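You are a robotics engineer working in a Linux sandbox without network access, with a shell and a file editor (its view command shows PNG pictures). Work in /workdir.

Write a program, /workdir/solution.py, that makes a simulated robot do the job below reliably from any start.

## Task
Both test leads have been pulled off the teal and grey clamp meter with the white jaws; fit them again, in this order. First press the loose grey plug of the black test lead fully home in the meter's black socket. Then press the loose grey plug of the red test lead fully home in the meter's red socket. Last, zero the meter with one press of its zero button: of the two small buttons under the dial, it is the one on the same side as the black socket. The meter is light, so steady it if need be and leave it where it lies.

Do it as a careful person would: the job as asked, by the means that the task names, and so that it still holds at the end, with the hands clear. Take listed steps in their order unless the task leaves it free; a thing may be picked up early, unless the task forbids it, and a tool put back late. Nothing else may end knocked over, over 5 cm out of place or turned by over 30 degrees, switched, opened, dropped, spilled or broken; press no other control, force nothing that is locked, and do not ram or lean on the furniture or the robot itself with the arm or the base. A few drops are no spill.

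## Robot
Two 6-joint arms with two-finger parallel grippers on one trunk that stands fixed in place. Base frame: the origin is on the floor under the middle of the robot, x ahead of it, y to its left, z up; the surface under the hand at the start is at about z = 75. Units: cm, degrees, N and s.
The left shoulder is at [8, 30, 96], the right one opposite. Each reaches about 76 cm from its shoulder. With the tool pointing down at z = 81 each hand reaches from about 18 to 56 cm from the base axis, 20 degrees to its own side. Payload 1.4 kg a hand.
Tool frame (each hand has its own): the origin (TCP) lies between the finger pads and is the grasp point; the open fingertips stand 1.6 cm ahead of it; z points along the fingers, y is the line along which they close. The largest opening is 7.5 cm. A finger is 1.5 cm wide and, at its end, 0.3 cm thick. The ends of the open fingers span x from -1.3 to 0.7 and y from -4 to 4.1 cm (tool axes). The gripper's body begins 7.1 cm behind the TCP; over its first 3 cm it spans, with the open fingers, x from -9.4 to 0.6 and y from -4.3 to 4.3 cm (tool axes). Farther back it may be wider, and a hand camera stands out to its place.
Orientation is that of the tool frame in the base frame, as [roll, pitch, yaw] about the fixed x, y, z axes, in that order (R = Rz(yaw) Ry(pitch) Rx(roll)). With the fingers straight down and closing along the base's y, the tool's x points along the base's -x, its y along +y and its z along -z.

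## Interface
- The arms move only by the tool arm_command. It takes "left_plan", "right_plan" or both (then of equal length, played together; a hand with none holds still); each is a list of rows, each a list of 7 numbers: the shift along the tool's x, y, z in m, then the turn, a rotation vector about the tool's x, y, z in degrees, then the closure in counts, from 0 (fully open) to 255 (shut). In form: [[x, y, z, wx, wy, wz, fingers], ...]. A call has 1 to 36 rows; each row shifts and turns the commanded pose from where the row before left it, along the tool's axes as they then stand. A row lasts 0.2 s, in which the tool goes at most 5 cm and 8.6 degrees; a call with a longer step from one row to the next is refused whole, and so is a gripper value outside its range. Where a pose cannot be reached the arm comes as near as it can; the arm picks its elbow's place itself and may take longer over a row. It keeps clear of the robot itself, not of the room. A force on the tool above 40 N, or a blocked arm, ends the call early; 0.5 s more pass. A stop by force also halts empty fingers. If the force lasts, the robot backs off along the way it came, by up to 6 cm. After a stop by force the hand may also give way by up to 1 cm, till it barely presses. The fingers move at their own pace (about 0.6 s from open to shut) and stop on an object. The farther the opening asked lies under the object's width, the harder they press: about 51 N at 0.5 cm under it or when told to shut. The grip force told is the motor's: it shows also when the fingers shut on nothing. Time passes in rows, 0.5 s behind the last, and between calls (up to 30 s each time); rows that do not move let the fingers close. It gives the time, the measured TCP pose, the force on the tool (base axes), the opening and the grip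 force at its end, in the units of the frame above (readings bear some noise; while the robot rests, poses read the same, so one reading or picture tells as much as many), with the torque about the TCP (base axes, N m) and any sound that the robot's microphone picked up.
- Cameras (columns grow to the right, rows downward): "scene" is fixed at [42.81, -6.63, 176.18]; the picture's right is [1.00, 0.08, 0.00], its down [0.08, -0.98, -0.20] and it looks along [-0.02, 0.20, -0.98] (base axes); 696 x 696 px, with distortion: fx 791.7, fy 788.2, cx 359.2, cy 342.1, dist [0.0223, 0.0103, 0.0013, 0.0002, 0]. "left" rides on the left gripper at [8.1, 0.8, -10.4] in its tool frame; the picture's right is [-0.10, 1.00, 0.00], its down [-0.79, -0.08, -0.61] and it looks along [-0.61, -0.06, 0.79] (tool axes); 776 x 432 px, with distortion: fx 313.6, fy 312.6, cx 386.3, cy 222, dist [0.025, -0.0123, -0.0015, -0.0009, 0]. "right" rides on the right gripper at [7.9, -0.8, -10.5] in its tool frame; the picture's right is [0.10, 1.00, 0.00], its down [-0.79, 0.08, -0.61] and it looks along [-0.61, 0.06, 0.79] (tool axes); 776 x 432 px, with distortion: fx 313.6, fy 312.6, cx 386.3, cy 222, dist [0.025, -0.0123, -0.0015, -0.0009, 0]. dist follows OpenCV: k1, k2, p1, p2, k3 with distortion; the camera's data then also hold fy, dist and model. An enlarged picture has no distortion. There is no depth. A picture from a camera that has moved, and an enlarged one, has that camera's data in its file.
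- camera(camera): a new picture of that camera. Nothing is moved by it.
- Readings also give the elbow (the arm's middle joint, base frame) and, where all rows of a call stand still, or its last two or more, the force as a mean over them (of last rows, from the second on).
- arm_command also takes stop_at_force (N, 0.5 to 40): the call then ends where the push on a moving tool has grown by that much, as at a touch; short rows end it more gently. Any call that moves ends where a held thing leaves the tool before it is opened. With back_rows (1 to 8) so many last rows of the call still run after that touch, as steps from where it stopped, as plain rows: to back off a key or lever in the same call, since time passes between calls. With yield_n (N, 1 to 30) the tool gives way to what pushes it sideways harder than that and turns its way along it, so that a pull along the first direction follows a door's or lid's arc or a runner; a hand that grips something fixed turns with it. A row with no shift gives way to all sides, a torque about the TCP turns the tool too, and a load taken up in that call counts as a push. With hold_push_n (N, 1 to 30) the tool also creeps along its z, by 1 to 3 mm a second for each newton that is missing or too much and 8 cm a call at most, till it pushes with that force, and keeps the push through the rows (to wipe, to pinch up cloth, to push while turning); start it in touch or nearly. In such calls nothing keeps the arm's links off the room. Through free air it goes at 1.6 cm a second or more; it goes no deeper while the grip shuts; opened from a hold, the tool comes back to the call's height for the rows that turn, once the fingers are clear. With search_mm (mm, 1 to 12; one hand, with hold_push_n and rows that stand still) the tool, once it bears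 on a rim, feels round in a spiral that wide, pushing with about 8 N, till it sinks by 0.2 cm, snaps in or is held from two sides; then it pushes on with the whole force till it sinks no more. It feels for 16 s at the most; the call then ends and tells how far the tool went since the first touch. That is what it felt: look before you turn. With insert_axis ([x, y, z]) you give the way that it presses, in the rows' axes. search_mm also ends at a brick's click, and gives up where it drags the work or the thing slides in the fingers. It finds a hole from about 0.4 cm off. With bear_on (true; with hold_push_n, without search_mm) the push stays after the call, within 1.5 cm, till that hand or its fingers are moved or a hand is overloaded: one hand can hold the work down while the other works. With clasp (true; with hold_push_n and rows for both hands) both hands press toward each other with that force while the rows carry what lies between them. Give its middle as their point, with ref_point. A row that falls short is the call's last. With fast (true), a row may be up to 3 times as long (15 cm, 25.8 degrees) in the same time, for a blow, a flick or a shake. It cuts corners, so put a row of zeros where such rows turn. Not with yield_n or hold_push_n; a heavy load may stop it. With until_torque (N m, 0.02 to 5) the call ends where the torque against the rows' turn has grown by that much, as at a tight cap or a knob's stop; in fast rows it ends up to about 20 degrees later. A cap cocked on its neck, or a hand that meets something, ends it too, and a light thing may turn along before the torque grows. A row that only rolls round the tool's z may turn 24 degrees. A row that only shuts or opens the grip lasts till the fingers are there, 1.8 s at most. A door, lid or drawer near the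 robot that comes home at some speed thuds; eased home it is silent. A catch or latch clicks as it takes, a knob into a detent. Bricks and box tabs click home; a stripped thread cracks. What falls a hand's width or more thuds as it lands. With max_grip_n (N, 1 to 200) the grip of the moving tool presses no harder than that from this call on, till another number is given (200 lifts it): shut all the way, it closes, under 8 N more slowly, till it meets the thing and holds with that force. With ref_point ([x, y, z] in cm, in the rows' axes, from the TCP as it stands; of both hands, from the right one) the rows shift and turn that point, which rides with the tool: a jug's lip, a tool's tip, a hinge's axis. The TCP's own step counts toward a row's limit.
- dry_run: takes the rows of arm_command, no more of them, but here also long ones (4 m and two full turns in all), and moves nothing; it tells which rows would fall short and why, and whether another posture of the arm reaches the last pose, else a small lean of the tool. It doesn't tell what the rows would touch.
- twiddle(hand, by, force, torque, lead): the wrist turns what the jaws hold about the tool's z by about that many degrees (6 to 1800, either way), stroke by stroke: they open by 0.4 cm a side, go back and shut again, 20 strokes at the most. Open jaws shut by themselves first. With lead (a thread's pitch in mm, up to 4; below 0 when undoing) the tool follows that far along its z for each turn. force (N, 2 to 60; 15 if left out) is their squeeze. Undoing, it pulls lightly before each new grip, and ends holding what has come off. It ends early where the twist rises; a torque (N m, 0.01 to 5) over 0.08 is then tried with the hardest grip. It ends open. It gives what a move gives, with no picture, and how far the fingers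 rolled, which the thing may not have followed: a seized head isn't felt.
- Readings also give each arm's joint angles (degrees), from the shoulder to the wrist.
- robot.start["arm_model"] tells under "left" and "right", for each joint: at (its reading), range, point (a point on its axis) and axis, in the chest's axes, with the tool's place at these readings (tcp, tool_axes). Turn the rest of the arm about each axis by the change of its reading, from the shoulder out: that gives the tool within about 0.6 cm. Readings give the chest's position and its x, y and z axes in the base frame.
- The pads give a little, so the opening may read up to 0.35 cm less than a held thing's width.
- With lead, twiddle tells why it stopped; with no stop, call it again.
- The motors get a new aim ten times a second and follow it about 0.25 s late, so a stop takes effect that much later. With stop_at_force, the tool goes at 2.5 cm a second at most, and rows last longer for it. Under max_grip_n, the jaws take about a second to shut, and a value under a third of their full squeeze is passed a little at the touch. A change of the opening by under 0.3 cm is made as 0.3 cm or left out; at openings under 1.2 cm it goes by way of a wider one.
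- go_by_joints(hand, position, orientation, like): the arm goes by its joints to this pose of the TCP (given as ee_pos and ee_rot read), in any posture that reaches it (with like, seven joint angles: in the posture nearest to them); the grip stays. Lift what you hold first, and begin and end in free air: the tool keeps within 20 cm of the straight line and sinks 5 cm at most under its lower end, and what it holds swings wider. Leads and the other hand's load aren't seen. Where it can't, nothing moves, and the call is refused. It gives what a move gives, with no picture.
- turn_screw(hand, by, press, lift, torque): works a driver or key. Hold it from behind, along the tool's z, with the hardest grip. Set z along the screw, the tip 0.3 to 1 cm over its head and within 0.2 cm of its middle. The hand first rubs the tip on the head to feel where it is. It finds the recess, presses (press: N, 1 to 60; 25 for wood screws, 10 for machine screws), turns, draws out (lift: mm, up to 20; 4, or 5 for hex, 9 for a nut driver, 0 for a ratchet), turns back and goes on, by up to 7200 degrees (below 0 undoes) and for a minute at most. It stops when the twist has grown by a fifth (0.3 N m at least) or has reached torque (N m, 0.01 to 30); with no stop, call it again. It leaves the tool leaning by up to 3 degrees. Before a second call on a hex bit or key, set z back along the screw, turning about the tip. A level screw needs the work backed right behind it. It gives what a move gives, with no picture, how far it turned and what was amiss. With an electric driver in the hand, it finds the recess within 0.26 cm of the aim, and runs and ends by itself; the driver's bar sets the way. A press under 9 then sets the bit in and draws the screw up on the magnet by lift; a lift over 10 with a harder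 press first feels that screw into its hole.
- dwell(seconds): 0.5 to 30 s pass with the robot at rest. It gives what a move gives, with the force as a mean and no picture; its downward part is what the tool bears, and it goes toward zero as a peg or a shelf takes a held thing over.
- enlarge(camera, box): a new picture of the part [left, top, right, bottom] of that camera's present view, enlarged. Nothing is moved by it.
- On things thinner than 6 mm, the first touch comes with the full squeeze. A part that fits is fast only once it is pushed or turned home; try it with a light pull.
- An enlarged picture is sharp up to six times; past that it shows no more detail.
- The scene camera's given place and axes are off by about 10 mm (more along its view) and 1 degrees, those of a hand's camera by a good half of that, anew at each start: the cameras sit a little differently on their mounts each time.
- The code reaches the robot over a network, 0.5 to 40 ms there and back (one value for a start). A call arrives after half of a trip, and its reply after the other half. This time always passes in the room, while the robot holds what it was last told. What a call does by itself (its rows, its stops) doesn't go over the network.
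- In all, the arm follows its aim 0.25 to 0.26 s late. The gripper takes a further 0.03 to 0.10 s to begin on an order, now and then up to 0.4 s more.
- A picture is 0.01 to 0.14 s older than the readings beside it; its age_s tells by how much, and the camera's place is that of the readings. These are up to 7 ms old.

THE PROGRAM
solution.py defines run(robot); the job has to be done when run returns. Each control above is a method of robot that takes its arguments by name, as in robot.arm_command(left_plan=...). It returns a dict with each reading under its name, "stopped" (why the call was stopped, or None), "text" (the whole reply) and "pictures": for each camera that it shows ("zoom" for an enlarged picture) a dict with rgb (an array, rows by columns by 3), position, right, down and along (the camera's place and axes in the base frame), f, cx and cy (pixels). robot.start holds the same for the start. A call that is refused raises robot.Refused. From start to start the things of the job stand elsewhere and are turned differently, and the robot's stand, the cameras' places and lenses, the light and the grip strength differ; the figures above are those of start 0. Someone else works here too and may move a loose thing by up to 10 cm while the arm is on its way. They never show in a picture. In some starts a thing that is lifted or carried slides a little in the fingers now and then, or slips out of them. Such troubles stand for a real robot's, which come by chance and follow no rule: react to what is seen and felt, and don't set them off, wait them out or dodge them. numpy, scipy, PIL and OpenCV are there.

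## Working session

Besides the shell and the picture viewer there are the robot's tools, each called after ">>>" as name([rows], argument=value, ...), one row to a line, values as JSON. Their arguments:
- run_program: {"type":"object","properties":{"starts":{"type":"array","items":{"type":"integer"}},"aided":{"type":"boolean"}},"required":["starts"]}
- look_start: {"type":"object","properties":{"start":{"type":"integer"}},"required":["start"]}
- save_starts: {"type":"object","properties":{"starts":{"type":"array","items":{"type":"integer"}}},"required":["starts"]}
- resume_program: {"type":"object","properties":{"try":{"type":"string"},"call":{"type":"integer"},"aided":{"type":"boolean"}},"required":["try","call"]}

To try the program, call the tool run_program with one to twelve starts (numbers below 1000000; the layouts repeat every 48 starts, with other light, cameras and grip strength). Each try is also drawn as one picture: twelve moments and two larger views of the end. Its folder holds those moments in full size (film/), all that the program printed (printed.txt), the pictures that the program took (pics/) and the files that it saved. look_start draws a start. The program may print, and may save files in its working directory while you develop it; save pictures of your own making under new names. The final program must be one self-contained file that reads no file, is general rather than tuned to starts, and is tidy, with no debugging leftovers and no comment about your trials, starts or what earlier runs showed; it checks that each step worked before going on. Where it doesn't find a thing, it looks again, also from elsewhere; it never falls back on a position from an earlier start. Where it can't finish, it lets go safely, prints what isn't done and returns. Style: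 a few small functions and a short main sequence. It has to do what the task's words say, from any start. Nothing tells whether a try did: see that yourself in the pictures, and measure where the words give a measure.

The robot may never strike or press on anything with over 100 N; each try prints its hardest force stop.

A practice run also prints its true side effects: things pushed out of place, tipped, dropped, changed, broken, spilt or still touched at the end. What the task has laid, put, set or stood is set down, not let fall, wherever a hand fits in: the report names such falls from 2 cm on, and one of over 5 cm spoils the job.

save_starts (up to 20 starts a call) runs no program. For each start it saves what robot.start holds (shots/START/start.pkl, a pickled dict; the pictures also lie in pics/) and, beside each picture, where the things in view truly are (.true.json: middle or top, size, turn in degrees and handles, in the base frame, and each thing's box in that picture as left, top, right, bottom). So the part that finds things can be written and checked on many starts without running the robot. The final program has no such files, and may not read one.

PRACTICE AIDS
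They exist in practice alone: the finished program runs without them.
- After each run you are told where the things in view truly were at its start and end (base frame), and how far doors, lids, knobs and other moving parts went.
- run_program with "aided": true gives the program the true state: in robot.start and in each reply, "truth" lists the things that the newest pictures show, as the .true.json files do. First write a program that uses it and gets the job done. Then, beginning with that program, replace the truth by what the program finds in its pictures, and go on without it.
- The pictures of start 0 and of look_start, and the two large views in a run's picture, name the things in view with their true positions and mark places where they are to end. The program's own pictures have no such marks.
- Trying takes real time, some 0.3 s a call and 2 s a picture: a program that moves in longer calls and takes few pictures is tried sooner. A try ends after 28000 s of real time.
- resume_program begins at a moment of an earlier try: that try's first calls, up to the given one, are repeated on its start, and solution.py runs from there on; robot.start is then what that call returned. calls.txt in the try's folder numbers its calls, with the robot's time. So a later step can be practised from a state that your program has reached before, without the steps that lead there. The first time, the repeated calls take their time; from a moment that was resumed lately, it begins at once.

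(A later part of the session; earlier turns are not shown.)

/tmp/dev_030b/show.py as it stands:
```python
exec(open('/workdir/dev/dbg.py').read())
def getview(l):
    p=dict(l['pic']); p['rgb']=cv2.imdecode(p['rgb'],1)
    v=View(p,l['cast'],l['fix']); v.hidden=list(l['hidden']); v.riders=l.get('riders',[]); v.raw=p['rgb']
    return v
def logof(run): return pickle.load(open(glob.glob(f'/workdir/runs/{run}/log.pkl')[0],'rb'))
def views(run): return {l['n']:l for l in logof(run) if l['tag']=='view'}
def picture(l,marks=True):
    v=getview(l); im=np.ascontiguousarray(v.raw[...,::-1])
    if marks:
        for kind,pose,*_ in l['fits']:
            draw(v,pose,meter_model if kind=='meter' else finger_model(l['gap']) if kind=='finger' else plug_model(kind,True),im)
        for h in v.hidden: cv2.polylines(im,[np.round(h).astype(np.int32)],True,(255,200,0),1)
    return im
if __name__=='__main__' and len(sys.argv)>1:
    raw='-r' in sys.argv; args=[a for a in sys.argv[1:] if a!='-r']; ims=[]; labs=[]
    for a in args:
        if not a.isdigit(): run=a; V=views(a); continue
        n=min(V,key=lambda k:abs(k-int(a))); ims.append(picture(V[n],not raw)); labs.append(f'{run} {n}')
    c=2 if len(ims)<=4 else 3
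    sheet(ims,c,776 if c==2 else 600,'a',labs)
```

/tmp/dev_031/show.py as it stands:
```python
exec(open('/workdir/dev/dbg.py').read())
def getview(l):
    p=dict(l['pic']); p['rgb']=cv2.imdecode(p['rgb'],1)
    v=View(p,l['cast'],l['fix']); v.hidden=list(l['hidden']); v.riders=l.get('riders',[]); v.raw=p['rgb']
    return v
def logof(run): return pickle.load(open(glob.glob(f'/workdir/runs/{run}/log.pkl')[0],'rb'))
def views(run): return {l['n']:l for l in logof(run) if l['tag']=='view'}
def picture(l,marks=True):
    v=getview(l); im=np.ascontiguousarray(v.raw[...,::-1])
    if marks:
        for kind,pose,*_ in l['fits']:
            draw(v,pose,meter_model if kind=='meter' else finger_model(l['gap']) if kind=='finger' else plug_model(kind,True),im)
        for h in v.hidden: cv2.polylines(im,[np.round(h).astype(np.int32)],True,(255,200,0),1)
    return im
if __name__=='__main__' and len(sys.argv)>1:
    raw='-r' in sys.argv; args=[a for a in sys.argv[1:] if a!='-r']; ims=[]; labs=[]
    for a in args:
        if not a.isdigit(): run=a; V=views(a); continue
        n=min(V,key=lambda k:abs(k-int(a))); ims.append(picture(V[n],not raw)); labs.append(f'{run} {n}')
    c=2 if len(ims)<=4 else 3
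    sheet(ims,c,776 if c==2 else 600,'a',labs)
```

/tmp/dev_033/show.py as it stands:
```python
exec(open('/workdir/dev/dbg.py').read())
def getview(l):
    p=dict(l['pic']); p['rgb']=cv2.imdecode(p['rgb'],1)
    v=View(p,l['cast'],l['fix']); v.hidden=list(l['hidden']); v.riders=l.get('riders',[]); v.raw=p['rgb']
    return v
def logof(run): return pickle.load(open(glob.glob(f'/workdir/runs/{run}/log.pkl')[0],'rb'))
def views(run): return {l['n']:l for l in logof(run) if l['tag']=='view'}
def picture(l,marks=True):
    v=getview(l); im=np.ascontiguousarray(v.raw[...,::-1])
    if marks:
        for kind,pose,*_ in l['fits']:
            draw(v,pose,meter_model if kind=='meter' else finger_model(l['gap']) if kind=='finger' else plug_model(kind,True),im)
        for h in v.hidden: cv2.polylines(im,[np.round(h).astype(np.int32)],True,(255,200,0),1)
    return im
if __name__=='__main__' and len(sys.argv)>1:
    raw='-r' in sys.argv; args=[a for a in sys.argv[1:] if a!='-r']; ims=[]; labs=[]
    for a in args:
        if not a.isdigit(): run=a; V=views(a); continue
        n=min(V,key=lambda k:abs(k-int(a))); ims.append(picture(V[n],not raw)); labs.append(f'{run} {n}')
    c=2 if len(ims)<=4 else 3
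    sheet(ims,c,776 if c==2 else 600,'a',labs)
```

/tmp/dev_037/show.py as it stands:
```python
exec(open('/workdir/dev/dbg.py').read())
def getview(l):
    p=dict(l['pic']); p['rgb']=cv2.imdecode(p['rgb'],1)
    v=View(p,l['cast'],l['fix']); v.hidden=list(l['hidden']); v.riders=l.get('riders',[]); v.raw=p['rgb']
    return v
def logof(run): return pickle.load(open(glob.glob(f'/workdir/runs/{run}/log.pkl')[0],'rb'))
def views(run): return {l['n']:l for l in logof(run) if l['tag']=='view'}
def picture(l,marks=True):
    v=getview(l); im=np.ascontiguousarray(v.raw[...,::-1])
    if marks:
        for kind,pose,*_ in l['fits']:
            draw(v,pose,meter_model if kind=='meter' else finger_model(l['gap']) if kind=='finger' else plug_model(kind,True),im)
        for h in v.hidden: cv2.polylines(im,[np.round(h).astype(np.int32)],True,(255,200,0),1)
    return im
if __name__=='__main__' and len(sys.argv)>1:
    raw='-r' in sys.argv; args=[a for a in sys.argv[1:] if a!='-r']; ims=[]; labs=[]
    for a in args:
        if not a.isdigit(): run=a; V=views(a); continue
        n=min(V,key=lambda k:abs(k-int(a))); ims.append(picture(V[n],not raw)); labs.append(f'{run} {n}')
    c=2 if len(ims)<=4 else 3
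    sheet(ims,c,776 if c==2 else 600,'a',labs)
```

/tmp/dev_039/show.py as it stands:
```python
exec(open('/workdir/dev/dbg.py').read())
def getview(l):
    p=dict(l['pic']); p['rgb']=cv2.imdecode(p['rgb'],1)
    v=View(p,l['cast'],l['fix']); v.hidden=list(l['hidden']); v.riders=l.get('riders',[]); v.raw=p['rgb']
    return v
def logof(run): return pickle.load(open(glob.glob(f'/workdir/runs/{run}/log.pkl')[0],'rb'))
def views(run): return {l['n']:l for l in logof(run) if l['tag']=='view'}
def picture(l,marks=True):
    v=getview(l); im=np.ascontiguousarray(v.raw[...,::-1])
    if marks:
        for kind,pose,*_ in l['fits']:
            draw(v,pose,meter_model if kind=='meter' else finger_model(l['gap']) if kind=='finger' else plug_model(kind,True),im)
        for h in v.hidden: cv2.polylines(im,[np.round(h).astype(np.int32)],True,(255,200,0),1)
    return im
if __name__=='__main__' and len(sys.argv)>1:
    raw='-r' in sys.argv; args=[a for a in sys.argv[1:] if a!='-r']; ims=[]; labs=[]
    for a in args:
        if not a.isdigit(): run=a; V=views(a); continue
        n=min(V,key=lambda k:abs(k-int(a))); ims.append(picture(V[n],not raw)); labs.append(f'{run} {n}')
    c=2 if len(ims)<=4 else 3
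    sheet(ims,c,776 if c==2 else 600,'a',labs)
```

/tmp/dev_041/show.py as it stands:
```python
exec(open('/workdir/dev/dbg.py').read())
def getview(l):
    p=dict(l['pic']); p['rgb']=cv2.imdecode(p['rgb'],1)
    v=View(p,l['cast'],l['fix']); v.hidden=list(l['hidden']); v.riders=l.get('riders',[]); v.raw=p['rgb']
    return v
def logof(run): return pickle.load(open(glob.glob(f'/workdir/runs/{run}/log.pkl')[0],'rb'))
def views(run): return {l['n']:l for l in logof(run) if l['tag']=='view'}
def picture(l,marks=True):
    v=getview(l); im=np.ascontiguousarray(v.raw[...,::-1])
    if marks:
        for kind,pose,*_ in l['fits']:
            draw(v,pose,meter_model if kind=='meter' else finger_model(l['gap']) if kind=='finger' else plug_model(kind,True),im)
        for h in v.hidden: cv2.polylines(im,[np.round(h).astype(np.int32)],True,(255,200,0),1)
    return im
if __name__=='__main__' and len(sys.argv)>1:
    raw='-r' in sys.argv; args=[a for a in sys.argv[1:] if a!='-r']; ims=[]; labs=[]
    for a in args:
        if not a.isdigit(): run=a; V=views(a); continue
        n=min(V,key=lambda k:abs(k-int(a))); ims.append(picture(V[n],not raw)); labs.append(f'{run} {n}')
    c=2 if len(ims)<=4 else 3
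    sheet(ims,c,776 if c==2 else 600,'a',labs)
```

```bash
cd /workdir; python3 dev/show.py 043_start330 -r 145 153 193 194 196 197 && cp viz/a.png viz/b.png; python3 dev/show.py 043_start330 145 153 196 197; awk '$1>=136 && $1<=152' runs/043_start330/log.txt | cut -c1-170
```

```text
136 234.9 PLUG red [34.81 -6.48 75.09] z[-0.2  -0.18  0.96] h176 anchor [ 1.16 27.12] free inf ease 2 lacks -inf spots 138 CROSSED
137 264.5   move r 14 [34.65 -5.45 82.99] h-3 t30 r1 lag [0.36 0.22 0.23] F [-1.9 -3.9  0.9] gap 2.79 lee8
138 264.5  fit right red [35.55 -4.71 75.15] z[-0.04 -0.06  1.  ] h176 0.68 92 moved [-0.17  0.48 -0.23] 12
138 264.5 GRASP right seat [35.55 -4.71 75.15] z[-0.04 -0.06  1.  ] h176 cost 23.8 flip 1 h-4 t32 r4 right 0
138 264.5  settle [ 0.27  0.58 -3.58] 3.5
139 284.8   move r 8 [35.21 -4.54 79.65] h-4 t32 r4 lag [ 0.05 -0.17 -0.02] F [-0.1 -1.1  1. ] gap 2.5 lee7
140 284.8  fit right red [35.75 -4.74 75.  ] z[-0.13 -0.02  0.99] h175 0.49 65 moved [ 0.2  -0.03 -0.15] 6
140 284.8  fit right red [35.68 -4.74 75.03] z[-0.12 -0.02  0.99] h175 0.49 65 moved [ 0.13 -0.02 -0.12] 5
141 284.8  fit right red [35.66 -4.75 75.01] z[-0.08 -0.03  1.  ] h176 0.58 75 moved [ 0.11 -0.03 -0.15] 3
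141 284.8  settle [-0.42 -0.33 -0.42] 5.1
142 289.4   move r 8 [34.76 -4.76 79.28] h-4 t37 r2 lag [-0.03 -0.2  -0.08] F [ 0.4 -0.3  1.7] gap 2.5 lee4
143 289.4  fit right red [35.75 -4.75 74.97] z[-0.11 -0.02  0.99] h176 0.45 55 moved [ 0.07 -0.02 -0.06] 1
143 289.4  fit right red [35.71 -4.75 74.97] z[-0.08 -0.02  1.  ] h176 0.48 57 moved [ 0.03 -0.02 -0.05] 2
144 289.4  fit right red [35.93 -4.78 74.92] z[-0.15 -0.01  0.99] h175 0.52 67 moved [ 0.25 -0.04 -0.11] 2
144 289.4  nudge [ 0.22 -0.   -2.38]
145 294.4   move r 10 [34.77 -4.85 76.69] h-5 t37 r1 lag [ 0.12 -0.16  0.1 ] F [-0.5 -0.8  1.2] gap 2.5 lee5
146 295.7   move r 3 [34.76 -4.88 76.69] h-5 t37 r1 lag [ 0.13 -0.13  0.1 ] F [-0.6 -1.4  1.4] gap 1.0 lee5
146 295.7 TAKEN 1.0
147 297.1   move r 4 [37.41 -5.4  78.98] h-5 t36 r0 lag [0.66 0.15 1.01] F [-1.1  0.3 -2.5] gap 0.99 lee14
148 297.1  fit right red [38.36 -5.46 77.14] z[-0.04 -0.    1.  ] h176 0.38 20 moved [ 0.05  0.   -0.11] 2
148 297.1  fit right red [38.91 -5.47 76.98] z[0.   0.04 1.  ] h177 0.53 23 moved [ 0.94 -0.03 -0.14] 3
148 297.1  fit right red [38.88 -5.46 76.98] z[0.   0.04 1.  ] h177 0.48 22 moved [ 1.32 -0.05 -0.12] 3
149 301.2   move r 5 [41.97 -5.64 83.22] h-5 t36 r0 lag [0.55 0.04 1.25] F [-0.3  0.3 -3.3] gap 0.99 lee28
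150 301.2  fit right red [42.88 -5.73 81.4 ] z[-0.06 -0.    1.  ] h176 0.35 20 moved [ 0.01 -0.03 -0.09] 1
150 301.2  fit right red [43.19 -5.77 81.36] z[-0.11  0.02  0.99] h175 0.40 23 moved [ 0.7  -0.07 -0.01] 3
150 301.2  fit right red [43.37 -5.76 81.32] z[-0.12  0.02  0.99] h175 0.39 24 moved [ 1.28 -0.09 -0.03] 4
151 308.9   move r 18 [54.3  -7.98 86.53] h85 t33 r1 lag [ 0.35 -0.28  0.08] F [-13.4  -3.3  -1.5] gap 0.99 lee7
152 308.9  fit right meter [53.44 -5.25 78.19] z[0.05 0.   1.  ] h88 0.79 224 moved [-0.19  0.    0.04] 3
```

View /workdir/viz/a.png

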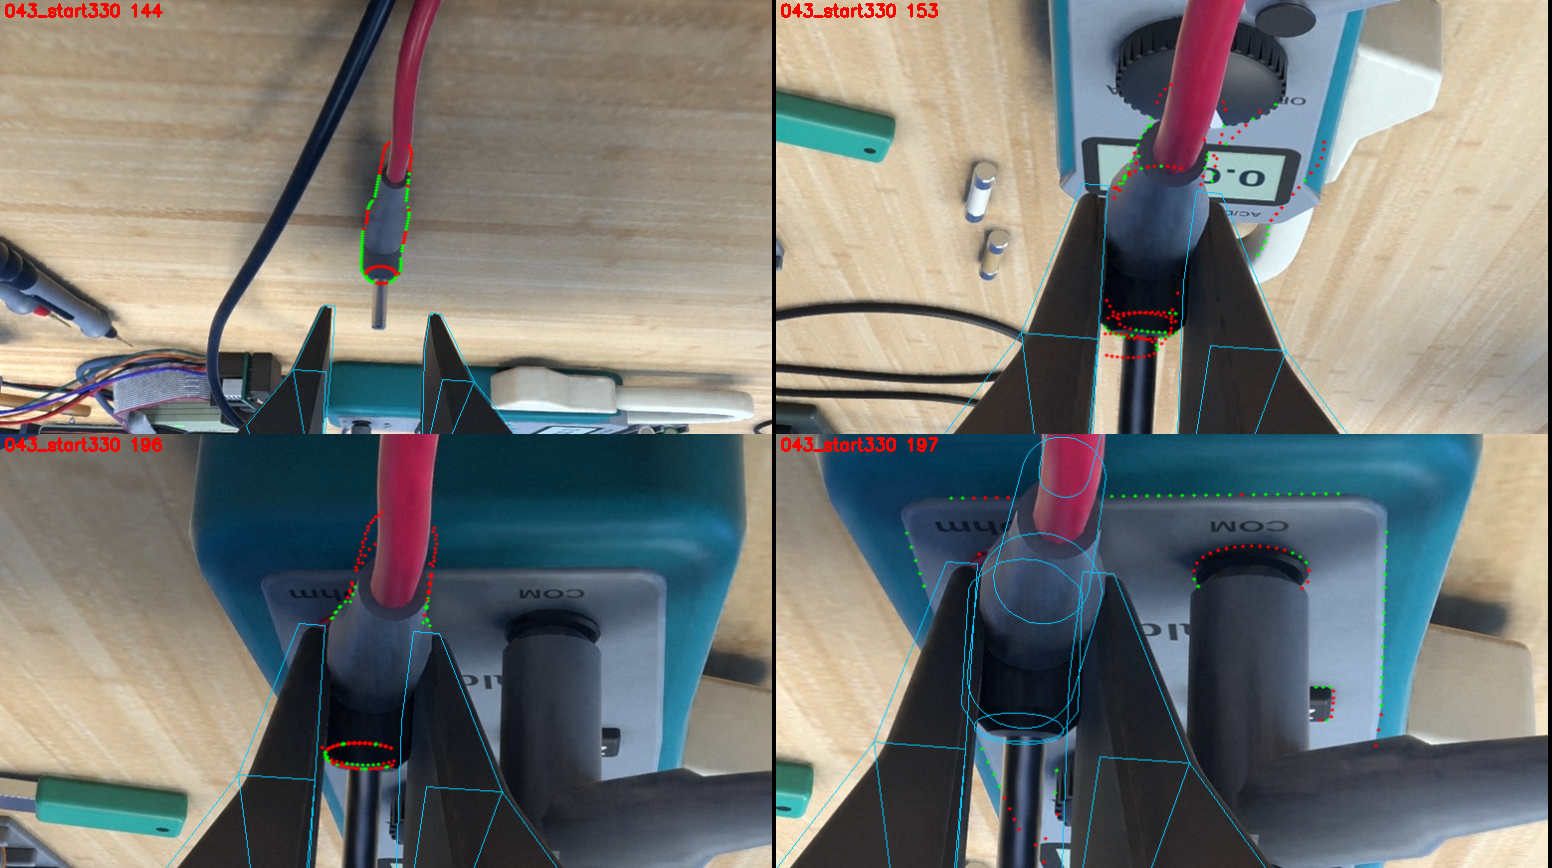

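```bash
cd /workdir; cat dev/p3_vision.py
```

```text
# ---------------------------------------------------------------- pictures

def wood_pixels(log):
    warm, green = log[..., 0] - log[..., 2], log[..., 1] - (log[..., 0] + log[..., 2]) / 2
    return (warm > 0.12) & (warm < 0.75) & (abs(green) < 0.12) & (log[..., 1] > 4.3), warm, green


def colour_cast(picture):
    """Gains that give the bench's wood the same hue in every camera."""
    wood, warm, green = wood_pixels(np.log(picture["rgb"] + 8.0))
    warm, green = np.median(warm[wood]) - 0.29, np.median(green[wood]) - 0.02
    return np.exp([-warm / 2, -green, warm / 2])


class View:
    """An enlarged picture, colour-balanced, with its pinhole camera, the outlines of what hides things, and parts that ride on them."""

    def __init__(self, picture, cast, fix):
        self.axes = np.array([picture["right"], picture["down"], picture["along"]]) @ fix[:3, :3].T
        self.position = apply(fix, picture["position"])
        self.f, self.centre = picture["f"], np.array([picture["cx"], picture["cy"]])
        rgb = cv2.GaussianBlur(((picture["rgb"] + 8.0) * cast).astype(np.float32), (0, 0), 0.8)
        wood = wood_pixels(np.log(rgb[::3, ::3]))[0]
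        self.rgb = rgb / (np.median(rgb[::3, ::3, 1][wood]) if wood.mean() > 0.05 else 170)
        self.size = np.array(rgb.shape[1::-1])
        self.hidden, self.riders = [], []

    def project(self, points):
        p = (points - self.position) @ self.axes.T
        return self.f * p[..., :2] / np.maximum(p[..., 2:], 0.5) + self.centre

    def scale(self, point):
        """Pixels per cm at a point."""
        return self.f / max((point - self.position) @ self.axes[2], 0.5)

    def on_level(self, pixel, height):
        ray = np.append((pixel - self.centre) / self.f, 1) @ self.axes
        return self.position + ray * (height - self.position[2]) / min(ray[2], -0.05)

    def sample(self, pixels):
        pixels = pixels.astype(np.float32)
        return cv2.remap(self.rgb, pixels[..., 0], pixels[..., 1], cv2.INTER_LINEAR, borderMode=cv2.BORDER_REPLICATE)

    def hull(self, pose, part):
        """Outline of a convex part: its vertex numbers and their pixels."""
        pixels = self.project(apply(pose, part))
        order = cv2.convexHull(pixels.astype(np.float32), returnPoints=False)[:, 0]
        return order, pixels[order]

    def planes(self):
        planes = dict(colours(self.rgb), shade=ramp(np.log(self.rgb[..., 1]), 0, -2))
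        for plane, polygon in product(planes.values(), self.hidden):
            cv2.fillConvexPoly(plane, np.round(polygon).astype(np.int32), 0)
        return planes


def colours(rgb):
    """How much each pixel looks grey, red, dark, teal and wooden, from 0 to 1."""
    r, g, b = np.moveaxis(np.log(rgb), -1, 0)
    warm, green = r - b, g - (r + b) / 2
    plain = ramp(warm, 0.12, 0.0) * ramp(warm, -0.75, -0.55) * ramp(abs(green), 0.16, 0.10)
    return {"grey": plain * ramp(g, -1.25, -0.9),
            "red": ramp(r - g, 0.25, 0.45),
            "black": ramp(np.maximum(r, g), -0.55, -0.95) * ramp(g - r, 0.55, 0.35),
            "teal": ramp(g - r, 0.3, 0.55) * ramp(b - g, 0.4, 0.25),
            "wood": ramp(warm, 0.05, 0.17) * ramp(r - g, 0.4, 0.28) * ramp(g, -0.9, -0.6)}


def outside(polygon, pixels):
    """Signed distance of pixels from a convex polygon, positive outside."""
    edges = np.roll(polygon, -1, 0) - polygon
    normals = edges[:, ::-1] * [1, -1] / (norm(edges, axis=1)[:, None] + 1e-9)
    return (pixels @ normals.T - (polygon * normals).sum(1)).max(1)


def outline(view, pose, parts, name, step, covers=()):
    """Samples along the visible outline of one part: model points and outward normals in the picture."""
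    order, polygon = view.hull(pose, parts[name])
    edges = np.roll(polygon, -1, 0) - polygon
    lengths = norm(edges, axis=1)
    ends = np.cumsum(lengths)
    scale = view.scale(apply(pose, parts[name].mean(0)))
    along = np.arange(step * scale / 2, ends[-1], step * scale)[:2000]
    k = np.searchsorted(ends, along)
    share = (1 - (ends[k] - along) / lengths[k])[:, None]
    points = parts[name][order[k]] * (1 - share) + parts[name][np.roll(order, -1)[k]] * share
    pixels = view.project(apply(pose, points))
    seen = ((pixels > 4) & (pixels < view.size - 5)).all(1)
    for cover in covers:
        seen &= outside(view.hull(pose, parts[cover])[1], pixels) > 0.02 * scale
    for cover in view.hidden + [view.hull(pose, part)[1] for part in view.riders]:
        seen &= outside(cover, pixels) > 0.06 * scale
    return points[seen], (edges[k][:, ::-1] * [1, -1] / lengths[k, None])[seen]


def find_edges(view, pixels, normals, reach, rate):
    """Along each normal, the offset of the best edge within reach, and how good it is."""
    offsets = np.arange(-np.ceil(reach) - 4, np.ceil(reach) + 5)
    strip = view.sample(pixels[:, None] + offsets[:, None] * normals[:, None])
    inner, outer = strip[:, :-6], strip[:, 6:]
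    slope = norm(strip[:, 4:-2] - strip[:, 2:-4], axis=-1)
    peak = np.zeros(slope.shape, bool)
    peak[:, 1:-1] = (slope[:, 1:-1] >= slope[:, :-2]) & (slope[:, 1:-1] > slope[:, 2:])
    worth = peak * rate(inner, outer) * slope / (slope + 0.12)
    k = (worth * np.exp(-0.5 * (offsets[3:-3] / reach) ** 2)).argmax(1).clip(1, slope.shape[1] - 2)
    rows = np.arange(len(k))
    before, at, after = slope[rows, k - 1], slope[rows, k], slope[rows, k + 1]
    return offsets[3:-3][k] + np.clip((after - before) / (4 * at - 2 * before - 2 * after + 1e-6), -0.5, 0.5), worth[rows, k]


def match(view, pose, model, reach):
    """Model outline points, their normals, the edges found for them and the weights of these."""
    found = []
    for points, normals, rate in model(view, pose):
        if len(points):
            pixels = view.project(apply(pose, points))
            offsets, worth = find_edges(view, pixels, normals, reach, rate)
            found.append((points, normals, pixels + offsets[:, None] * normals, ramp(worth, 0.05, 0.3)))
    return [np.concatenate(column) for column in zip(*found)] if found else None


REACHES, LOOSE = (0.5, 0.4, 0.3, 0.2, 0.1, 0.05, 0.03), (3, 3, 3, 30, 30, 30)


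def fit(view, pose, model, reaches, slack=LOOSE, prior=None):
    """Pull a model onto the picture's edges; gives the pose, the share of its outline found, and the count."""
    prior = pose if prior is None else prior
    scale = view.scale(pose[:3, 3])
    for reach in reaches:
        reach = max(reach * scale, 2.5)
        found = match(view, pose, model, reach)
        if found is None or found[3].sum() < 8:
            return pose, 0.0, 0
        points, normals, edges, weights = found

        def moved(step):
            return pose @ frame(step[:3], turn(step[3:]))

        def misses(T):
            return ((view.project(apply(T, points)) - edges) * normals).sum(1)

        def residuals(step):
            T = moved(step)
            drift = inv(prior) @ T
            miss = misses(T) / max(reach / 5, 0.6)
            return np.concatenate([np.sqrt(weights * np.log1p(miss ** 2)) * np.sign(miss),
                                   np.append(drift[:3, 3], turn_of(drift[:3, :3])) / slack])

        pose = moved(least_squares(residuals, np.zeros(6), method="lm", x_scale=[1, 1, 1, 20, 20, 20], max_nfev=60).x)
    good = weights * (abs(misses(pose)) < max(1.2, 0.02 * scale))
    return pose, good.mean(), good.sum()


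def contrast(channels, sign):
    """Rates edges that get brighter (sign 1) or darker (sign -1) toward the outside."""
    def rate(inner, outer):
        return ramp(sign * np.log(outer[..., channels].mean(-1) / inner[..., channels].mean(-1)), 0.05, 0.3)
    return rate


def unveiled(view, pose, points, normals, colour):
    """The samples of an outline that do not lie under a lead of this colour."""
    if not len(points):
        return points, normals
    across = np.array([[-0.45], [0], [0.45]]) * view.scale(pose[:3, 3]) * normals[:, None]
    inner, middle, outer = colours(view.sample(view.project(apply(pose, points))[:, None] + across))[colour].T
    keep = middle - np.maximum(inner, outer) < 0.6
    return points[keep], normals[keep]


def plug_model(colour, shaded=False):
    parts = PLUGS[colour]

    def body_edge(inner, outer):
        within, beyond = colours(inner), colours(outer)
        return np.maximum(within["grey"] * (1 - 0.5 * beyond["grey"]), shaded * within["black"] * (1 - beyond["black"]) * contrast([0, 1, 2], 1)(inner, outer))

    def cap_edge(inner, outer):
        return contrast([1], 1)(inner, outer) * (1 - 0.7 * colours(inner)["grey"] * colours(outer)["grey"] * ramp(inner[..., 1], 0.5, 0.8))

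    def model(view, pose):
        for name in BODY:
            yield *unveiled(view, pose, *outline(view, pose, parts, name, 0.07, [n for n in parts if n != name]), RIVAL[colour]), body_edge
        if angle(pose[:3, 2], view.position - apply(pose, parts["cap"].mean(0))) < 82:
            yield *outline(view, pose, parts, "cap", 0.06), cap_edge
    return model


def meter_model(view, pose):
    def on_panel(inner, outer):
        return contrast([1, 2], 1)(inner, outer) * colours(outer)["grey"]

    def panel_edge(inner, outer):
        return colours(inner)["grey"] * contrast([0], -1)(inner, outer) * ramp(np.log(outer[..., 1] / outer[..., 0]), 0.1, 0.3)

    for name in ("black", "red", "zero", "hold"):
        yield *outline(view, pose, METER, name, 0.08, ["dial"]), on_panel
    yield *outline(view, pose, METER, "dial", 0.3), on_panel
    yield *outline(view, pose, METER, "bezel", 0.3, ["dial"]), on_panel
    yield *outline(view, pose, METER, "screen", 0.3, ["dial"]), contrast([1], -1)
    points, normals = outline(view, pose, METER, "panel", 0.15, ["dial", "zero", "hold"])
    keep = (points[:, 0] < 9.5) & ((points[:, 0] > -0.9) | (abs(points[:, 1]) < 1.8))
    yield points[keep], normals[keep], panel_edge


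def finger_model(gap):
    parts = finger_parts(gap)

    def edge(inner, outer):
        return np.maximum(contrast([0], 1)(inner, outer), contrast([2], 1)(inner, outer)) * ramp(inner.max(-1), 0.75, 0.55)

    def model(view, pose):
        for name in parts:
            points, normals = outline(view, pose, parts, name, 0.06, [n for n in parts if n != name])
            keep = points[:, 2] > -1.6
            yield points[keep], normals[keep], edge
    return model


def stencils(polygons, size):
    """A function that draws the mask of some of these convex outlines."""
    def mask(*names, grow=0):
        drawn = np.zeros(size, np.uint8)
        for name in names:
            cv2.fillConvexPoly(drawn, cv2.convexHull(np.round(polygons[name] * 16).astype(np.int32)), 1, shift=4)
        return cv2.dilate(drawn, np.ones((3, 3), np.uint8), iterations=round(grow)).astype(np.float32)
    return mask


def spread(mask, least=1):
    return mask / max(mask.sum(), least)


def peaks(area, pattern, apart):
    """Slide a pattern over an area; gives the score and the place of the two best matches."""
    scores = cv2.matchTemplate(area.astype(np.float32), np.dstack(list(pattern.values())).astype(np.float32), cv2.TM_CCORR)
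    for _ in range(2):
        _, score, _, spot = cv2.minMaxLoc(scores)
        yield score, np.array(spot)
        cv2.circle(scores, spot, int(apart), -1, -1)


def on_floor(shade, width):
    """How much each pixel looks like a part of a wide, evenly dark area."""
    ground = cv2.medianBlur((255 * shade).astype(np.uint8), int(width) | 1) / 255
    return ramp(ground, 0.3, 0.38) * ramp(abs(shade - ground), 0.13, 0.07)


def plug_search(colour):
    def search(view, place, turns, radius):
        """For each attitude, the best scores and poses within radius of place, by the colours of the plug and around it."""
        density = 8 if radius < 8 else 5.6
        k, reach, half = density / view.scale(place), int(radius * density), int(5.5 * density)
        corner, planes = np.round((view.project(place) + 0.5) * k - 0.5) - reach, view.planes()
        area = cv2.resize(np.dstack([planes[name] for name in ("grey", "wood", colour, "shade")]), None, fx=k, fy=k, interpolation=cv2.INTER_AREA)
        area = area[..., :3] + on_floor(area[..., 3], 7 * density)[..., None] * (Y - area[..., :3])
        area = cv2.warpAffine(area, np.column_stack([np.eye(2), half - corner]), (2 * (reach + half) + 1,) * 2)
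        for R in turns:
            mask = stencils({name: (view.project(place + part @ R.T) - view.project(place)) * k + half for name, part in PLUGS[colour].items()}, (2 * half + 1,) * 2)
            cap = mask("cap") * (angle(R[:, 2], view.position - place) < 82)
            body, lead = spread(mask(*BODY) * (1 - cap)), mask("lead") * (1 - mask(*BODY))
            around = spread(mask(*BODY, grow=0.4 * density) * (1 - mask(*PLUGS[colour])))
            pattern = {"grey": 0.7 * body - 0.5 * around, "wood": 0.5 * around - 0.4 * body,
                       colour: 0.3 * spread(cap, density ** 2 / 5) + 0.3 * spread(lead, density ** 2 / 8) - 0.5 * body}
            for score, spot in peaks(area, pattern, 3 * density):
                yield score, frame(view.on_level((corner + spot + 0.5) / k - 0.5, place[2]), R)
    return search


def detail(image):
    return cv2.GaussianBlur(image, (0, 0), 0.8) - cv2.GaussianBlur(image, (0, 0), 2.5)


def meter_search(view, place, turns, radius):
    """For each attitude and height, the best scores and poses within radius of place, by the picture as it falls on the face's plane."""
    density, corner, size = 5, np.array([-2.4, -3.2]), (33, 82)
    mask = stencils({name: (part[:, :2] - corner) * density for name, part in dict(METER, case=block((-2.2, 12), (-3, 3), (0,))).items()}, size)
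    dark = mask("black", "zero", "hold", "dial")
    face, marks = spread(mask("panel") * (1 - dark) * (1 - mask("red", "bezel"))), detail(1.5 * mask("screen") - mask("bezel") - dark)
    pattern = {"grey": 0.4 * face - 0.2 * spread(dark), "teal": 0.4 * spread(mask("case") * (1 - mask("panel"))) - 0.4 * face,
               "red": 0.3 * spread(mask("red")) - 0.3 * face, "black": 0.15 * spread(mask("black")) + 0.15 * spread(mask("dial")) - 0.3 * face,
               "light": 0.7 * marks / abs(marks).sum()}
    planes = dict(view.planes(), light=np.log(view.rgb.max(-1)))
    planes = [cv2.blur(planes[name], (int(view.scale(place) / 8 + 1),) * 2) for name in pattern]
    reach, distance = int(radius * density), norm(view.position - place)
    lattice = np.dstack(np.meshgrid(np.arange(-reach, size[1] + reach), np.arange(-reach, size[0] + reach), 0)) / density + [*corner, 0]
    for R, level in product(turns, range(-int(60 / distance), int(60 / distance) + 1)):
        pose = frame(place + level * distance / 20 * Z, R)
        pixels = view.project(apply(pose, lattice)).astype(np.float32)
        *area, light = (cv2.remap(plane, pixels, None, cv2.INTER_LINEAR) for plane in planes)
        for score, spot in peaks(np.dstack([*area, np.clip(detail(light) / 0.1, -1, 1)]), pattern, 3 * density):
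            yield score, pose @ frame(np.append(spot - reach, 0) / density)


def likeliest(found):
    return [pose for _, pose in sorted(found, key=lambda pair: -pair[0])]


def attitudes(yaws, rolls=(0,), pitches=(0,)):
    yaw, roll, pitch = grid(yaws, rolls, pitches)
    return spin(yaw, Z) @ spin(pitch, Y) @ spin(roll, X)


class Thing(NamedTuple):
    """How a thing is recognised: a coarse colour pattern finds it, an outline model gives its pose if the least share of it shows."""
    name: str
    search: Callable
    attitudes: list
    model: Callable
    corners: np.ndarray
    height: float
    least: float


RESTING, OVERTURNED = attitudes(range(0, 360, 15), range(-80, 81, 20)), attitudes(range(0, 360, 15), range(100, 261, 20))
HANGING = attitudes(range(0, 360, 15), range(-60, 61, 30), (30, 55, 80))
THE_METER = Thing("meter", meter_search, [attitudes(range(0, 360, 5))], meter_model, block((-1.5, 7), (-2.5, 2.5), (0,)), TABLE + 3.1, 0.5)
THE_PLUG = {colour: Thing(colour, plug_search(colour), [RESTING, HANGING, OVERTURNED], plug_model(colour),
                          np.vstack([parts["barrel"][::4], parts["tail"][::4]]), TABLE, 0.6) for colour, parts in PLUGS.items()}
LEAD_STEP = 0.7


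def best_fit(view, model, guesses, reaches=REACHES, **options):
    return max((fit(view, guess, model, reaches, **options) for guess in guesses), key=lambda result: result[1] * result[2])


def wears_colour(view, colour, plug):
    """Whether the cap and the lead of a plug have this colour."""
    parts = PLUGS[colour]
    spots = np.vstack([0.5 * (parts[name] + parts[name].mean(0))[::8] for name in ("cap", "lead")])
    shown = colours(view.sample(view.project(apply(plug, spots))[None]))
    return (shown["red"].mean() > 0.3) == (colour == "red") and shown[colour].max() > 0.5


def trace_lead(view, colour, plug):
    """Follow a lead from its plug for as long as it shows; gives its points and how clearly each one shows."""
    r, g, _ = np.moveaxis(np.log(view.rgb), -1, 0)
    plane = (r - g if colour == "red" else -np.maximum(r, g) - colours(view.rgb)["teal"]).astype(np.float32)
    neck, end = view.project(apply(plug, block((0, PLUG_SIZES[colour][3]), (0,), (PLUG_SIZES[colour][1],))))
    paths, headings, scores = np.array([[[*end, 1]]]), np.radians([bearing(end - neck)]), np.zeros(1)
    best, bends, scale = (0, paths[0]), np.radians(np.arange(-24, 25, 6)), view.scale(plug[:3, 3])
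    for _ in range(60):
        parents, bend = np.repeat(np.arange(len(scores)), len(bends)), np.tile(bends, len(scores))
        headings = headings[parents] + bend
        ahead = np.column_stack([np.cos(headings), np.sin(headings)]) * scale
        tips = paths[parents, -1, :2] + LEAD_STEP * ahead
        across = (tips[:, None] + np.array([[-0.45], [0], [0.45]]) * (ahead[:, None, ::-1] * [1, -1])).astype(np.float32)
        left, middle, right = cv2.remap(plane, across[..., 0], across[..., 1], cv2.INTER_LINEAR, borderMode=cv2.BORDER_REPLICATE).T
        marks = np.column_stack([tips, ramp(middle - np.maximum(left, right), 0.05, 0.45)])
        scores = scores[parents] + marks[:, 2] - 0.35 - 2 * bend ** 2
        order = np.argsort(-scores)
        cells = np.round(np.column_stack([tips / scale / 0.15, headings / 0.2]))[order]
        keep = order[np.sort(np.unique(cells, axis=0, return_index=True)[1])[:150]]
        paths, headings, scores = np.concatenate([paths[parents[keep]], marks[keep, None]], 1), headings[keep], scores[keep]
        best = max(best, (scores[0], paths[0]), key=lambda pair: pair[0])
    return np.array([view.on_level(mark[:2], TABLE + 1.2) for mark in best[1]]), best[1][:, 2]


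def bare_spots(view):
    """Places on the bench with nothing thicker than a lead around them."""
    places = block(np.arange(24, 56, 2), np.arange(-30, 31, 2), (TABLE,))
    scale = view.scale(places.mean(0))
    wood = cv2.blur(colours(view.rgb)["wood"], (int(1.5 * scale),) * 2) > 0.45
    room = cv2.distanceTransform(wood.astype(np.uint8), cv2.DIST_L2, 5) / scale
    columns, rows = np.clip(view.project(places), 0, view.size - 1).astype(int).T
    return places[room[rows, columns] >= min(5.5, room[rows, columns].max() - 1)]


def button_shifts(view, meter):
    """Shifts from the middle of the zero button along its length, best first: a lead that lies across it shows on the face to both sides."""
    shifts, marks = np.array([0, 0.6, -0.5]), block((-0.65, 0.65), np.linspace(-0.9, 0.9, 19), (0,))
    shown = colours(view.sample(view.project(apply(meter, ZERO + marks))[None]))
    covered = np.maximum(shown["black"], shown["red"]) > 0.6
    return shifts[np.argsort((covered * ramp(abs(marks[:, 1] - shifts[:, None]), 0.55, 0.15)).sum(1) + 2 * abs(shifts))]


class Link:
    """The robot's controls, with its time and a record of what its microphone has picked up."""

    def __init__(self, robot):
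        self.robot, self.start, self.time, self.sounds = robot, robot.start, robot.start["time_s"], ""

    def call(self, control, **arguments):
        try:
            reply = getattr(self.robot, control)(**arguments)
        except self.robot.Refused as refusal:
            raise Trouble(f"the robot refused: {refusal}")
        self.time, self.sounds = reply.get("time_s", self.time), f"{self.sounds} {reply.get('heard') or ''}"
        return reply


class Camera:
    """A camera that takes enlarged pictures of given places and finds things in them."""

    def __init__(self, link, name):
        picture = link.start["pictures"][name]
        self.link, self.name, self.cast = link, name, colour_cast(picture)
        self.size, self.f, self.centre = np.array(picture["rgb"].shape[1::-1]), picture["f"], np.array([picture["cx"], picture["cy"]])
        self.told = frame(picture["position"], np.array([picture["right"], picture["down"], picture["along"]]).T)
        self.fix, self.hidden = np.eye(4), []

    def look(self, points, margin, covers=(), riders=()):
        local = apply(inv(self.fix @ self.told), points)
        depth = np.maximum(local[:, 2:], 3)
        pixels, margin = self.f * local[:, :2] / depth + self.centre, margin * self.f / np.median(depth)
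        low, high = pixels.min(0) - margin, pixels.max(0) + margin
        half = self.size / 2 * np.clip(((high - low) / self.size).max(), 1 / 6, 1)
        middle = np.clip((low + high) / 2, half, self.size - half)
        reply = self.link.call("enlarge", camera=self.name, box=[int(round(v)) for v in (*(middle - half), *(middle + half))])
        view = View(reply["pictures"]["zoom"], self.cast, self.fix)
        view.hidden, view.riders = [view.hull(np.eye(4), part)[1] for part in (*self.hidden, *covers)], riders
        return view

    def recognise(self, thing, guess, radius, covers=(), riders=(), turns=()):
        """The thing's pose if it lies within radius of the guess, turned about as guessed or as in turns; else None."""
        view = self.look(apply(guess, thing.corners), radius, covers, riders)
        nods, yaws = grid((-7, 0, 7), range(-12, 13, 4))
        found = likeliest(thing.search(view, guess[:3, 3], [*spin(nods, view.axes[0]) @ guess[:3, :3] @ spin(yaws, Z), *turns], radius))[:5]
        as_guessed = {} if len(turns) or thing is THE_METER else dict(slack=(9, 9, 9, 2.5, 2.5, 2.5), prior=guess)
        pose, share, count = best_fit(view, thing.model, [guess, frame(found[0][:3, 3], guess[:3, :3])] + found, **as_guessed)
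        return pose if share > thing.least and count > (30 if as_guessed else 40) and (thing is THE_METER or wears_colour(view, thing.name, pose)) else None

    def follow(self, thing, guess, covers=(), riders=()):
        """The pose of a thing that is known to within a few millimetres, or None; if much is hidden, it is looked for all around first."""
        view = self.look(apply(guess, thing.corners), 0.8, covers, riders)
        for reaches, slack in (REACHES, LOOSE), (REACHES[2:], (0.3, 0.3, 0.3, 3, 3, 3)):
            pose, share, count = best_fit(view, thing.model, [guess], reaches, slack=slack)
            if share > thing.least + 0.1 and count > 40:
                return pose
        found = self.recognise(thing, guess, 4, covers, riders)
        return pose if found is None and (share > 0.4 and count > 30 or share > 0.22 and count > 90) else found

    def hunt(self, thing, xs, ys, radius, covers=(), riders=()):
        """Go over a grid of cells, then look closely at the likeliest places; gives the thing's pose or None."""
        views = [(self.look(cell + block((-radius, radius), (-radius, radius), (0,)), 3, covers), cell) for cell in block(xs, ys, (thing.height,))]
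        for turns in thing.attitudes:
            tried = []
            for guess in likeliest(pair for view, cell in views for pair in thing.search(view, cell, turns[::2], 1.45 * radius)):
                if len(tried) < 8 and all(norm(guess[:3, 3] - place) > 3 for place in tried):
                    tried.append(guess[:3, 3])
                    pose = self.recognise(thing, guess, 2.5, covers, riders, () if thing is THE_METER else turns)
                    if pose is not None:
                        return pose
        return None
```

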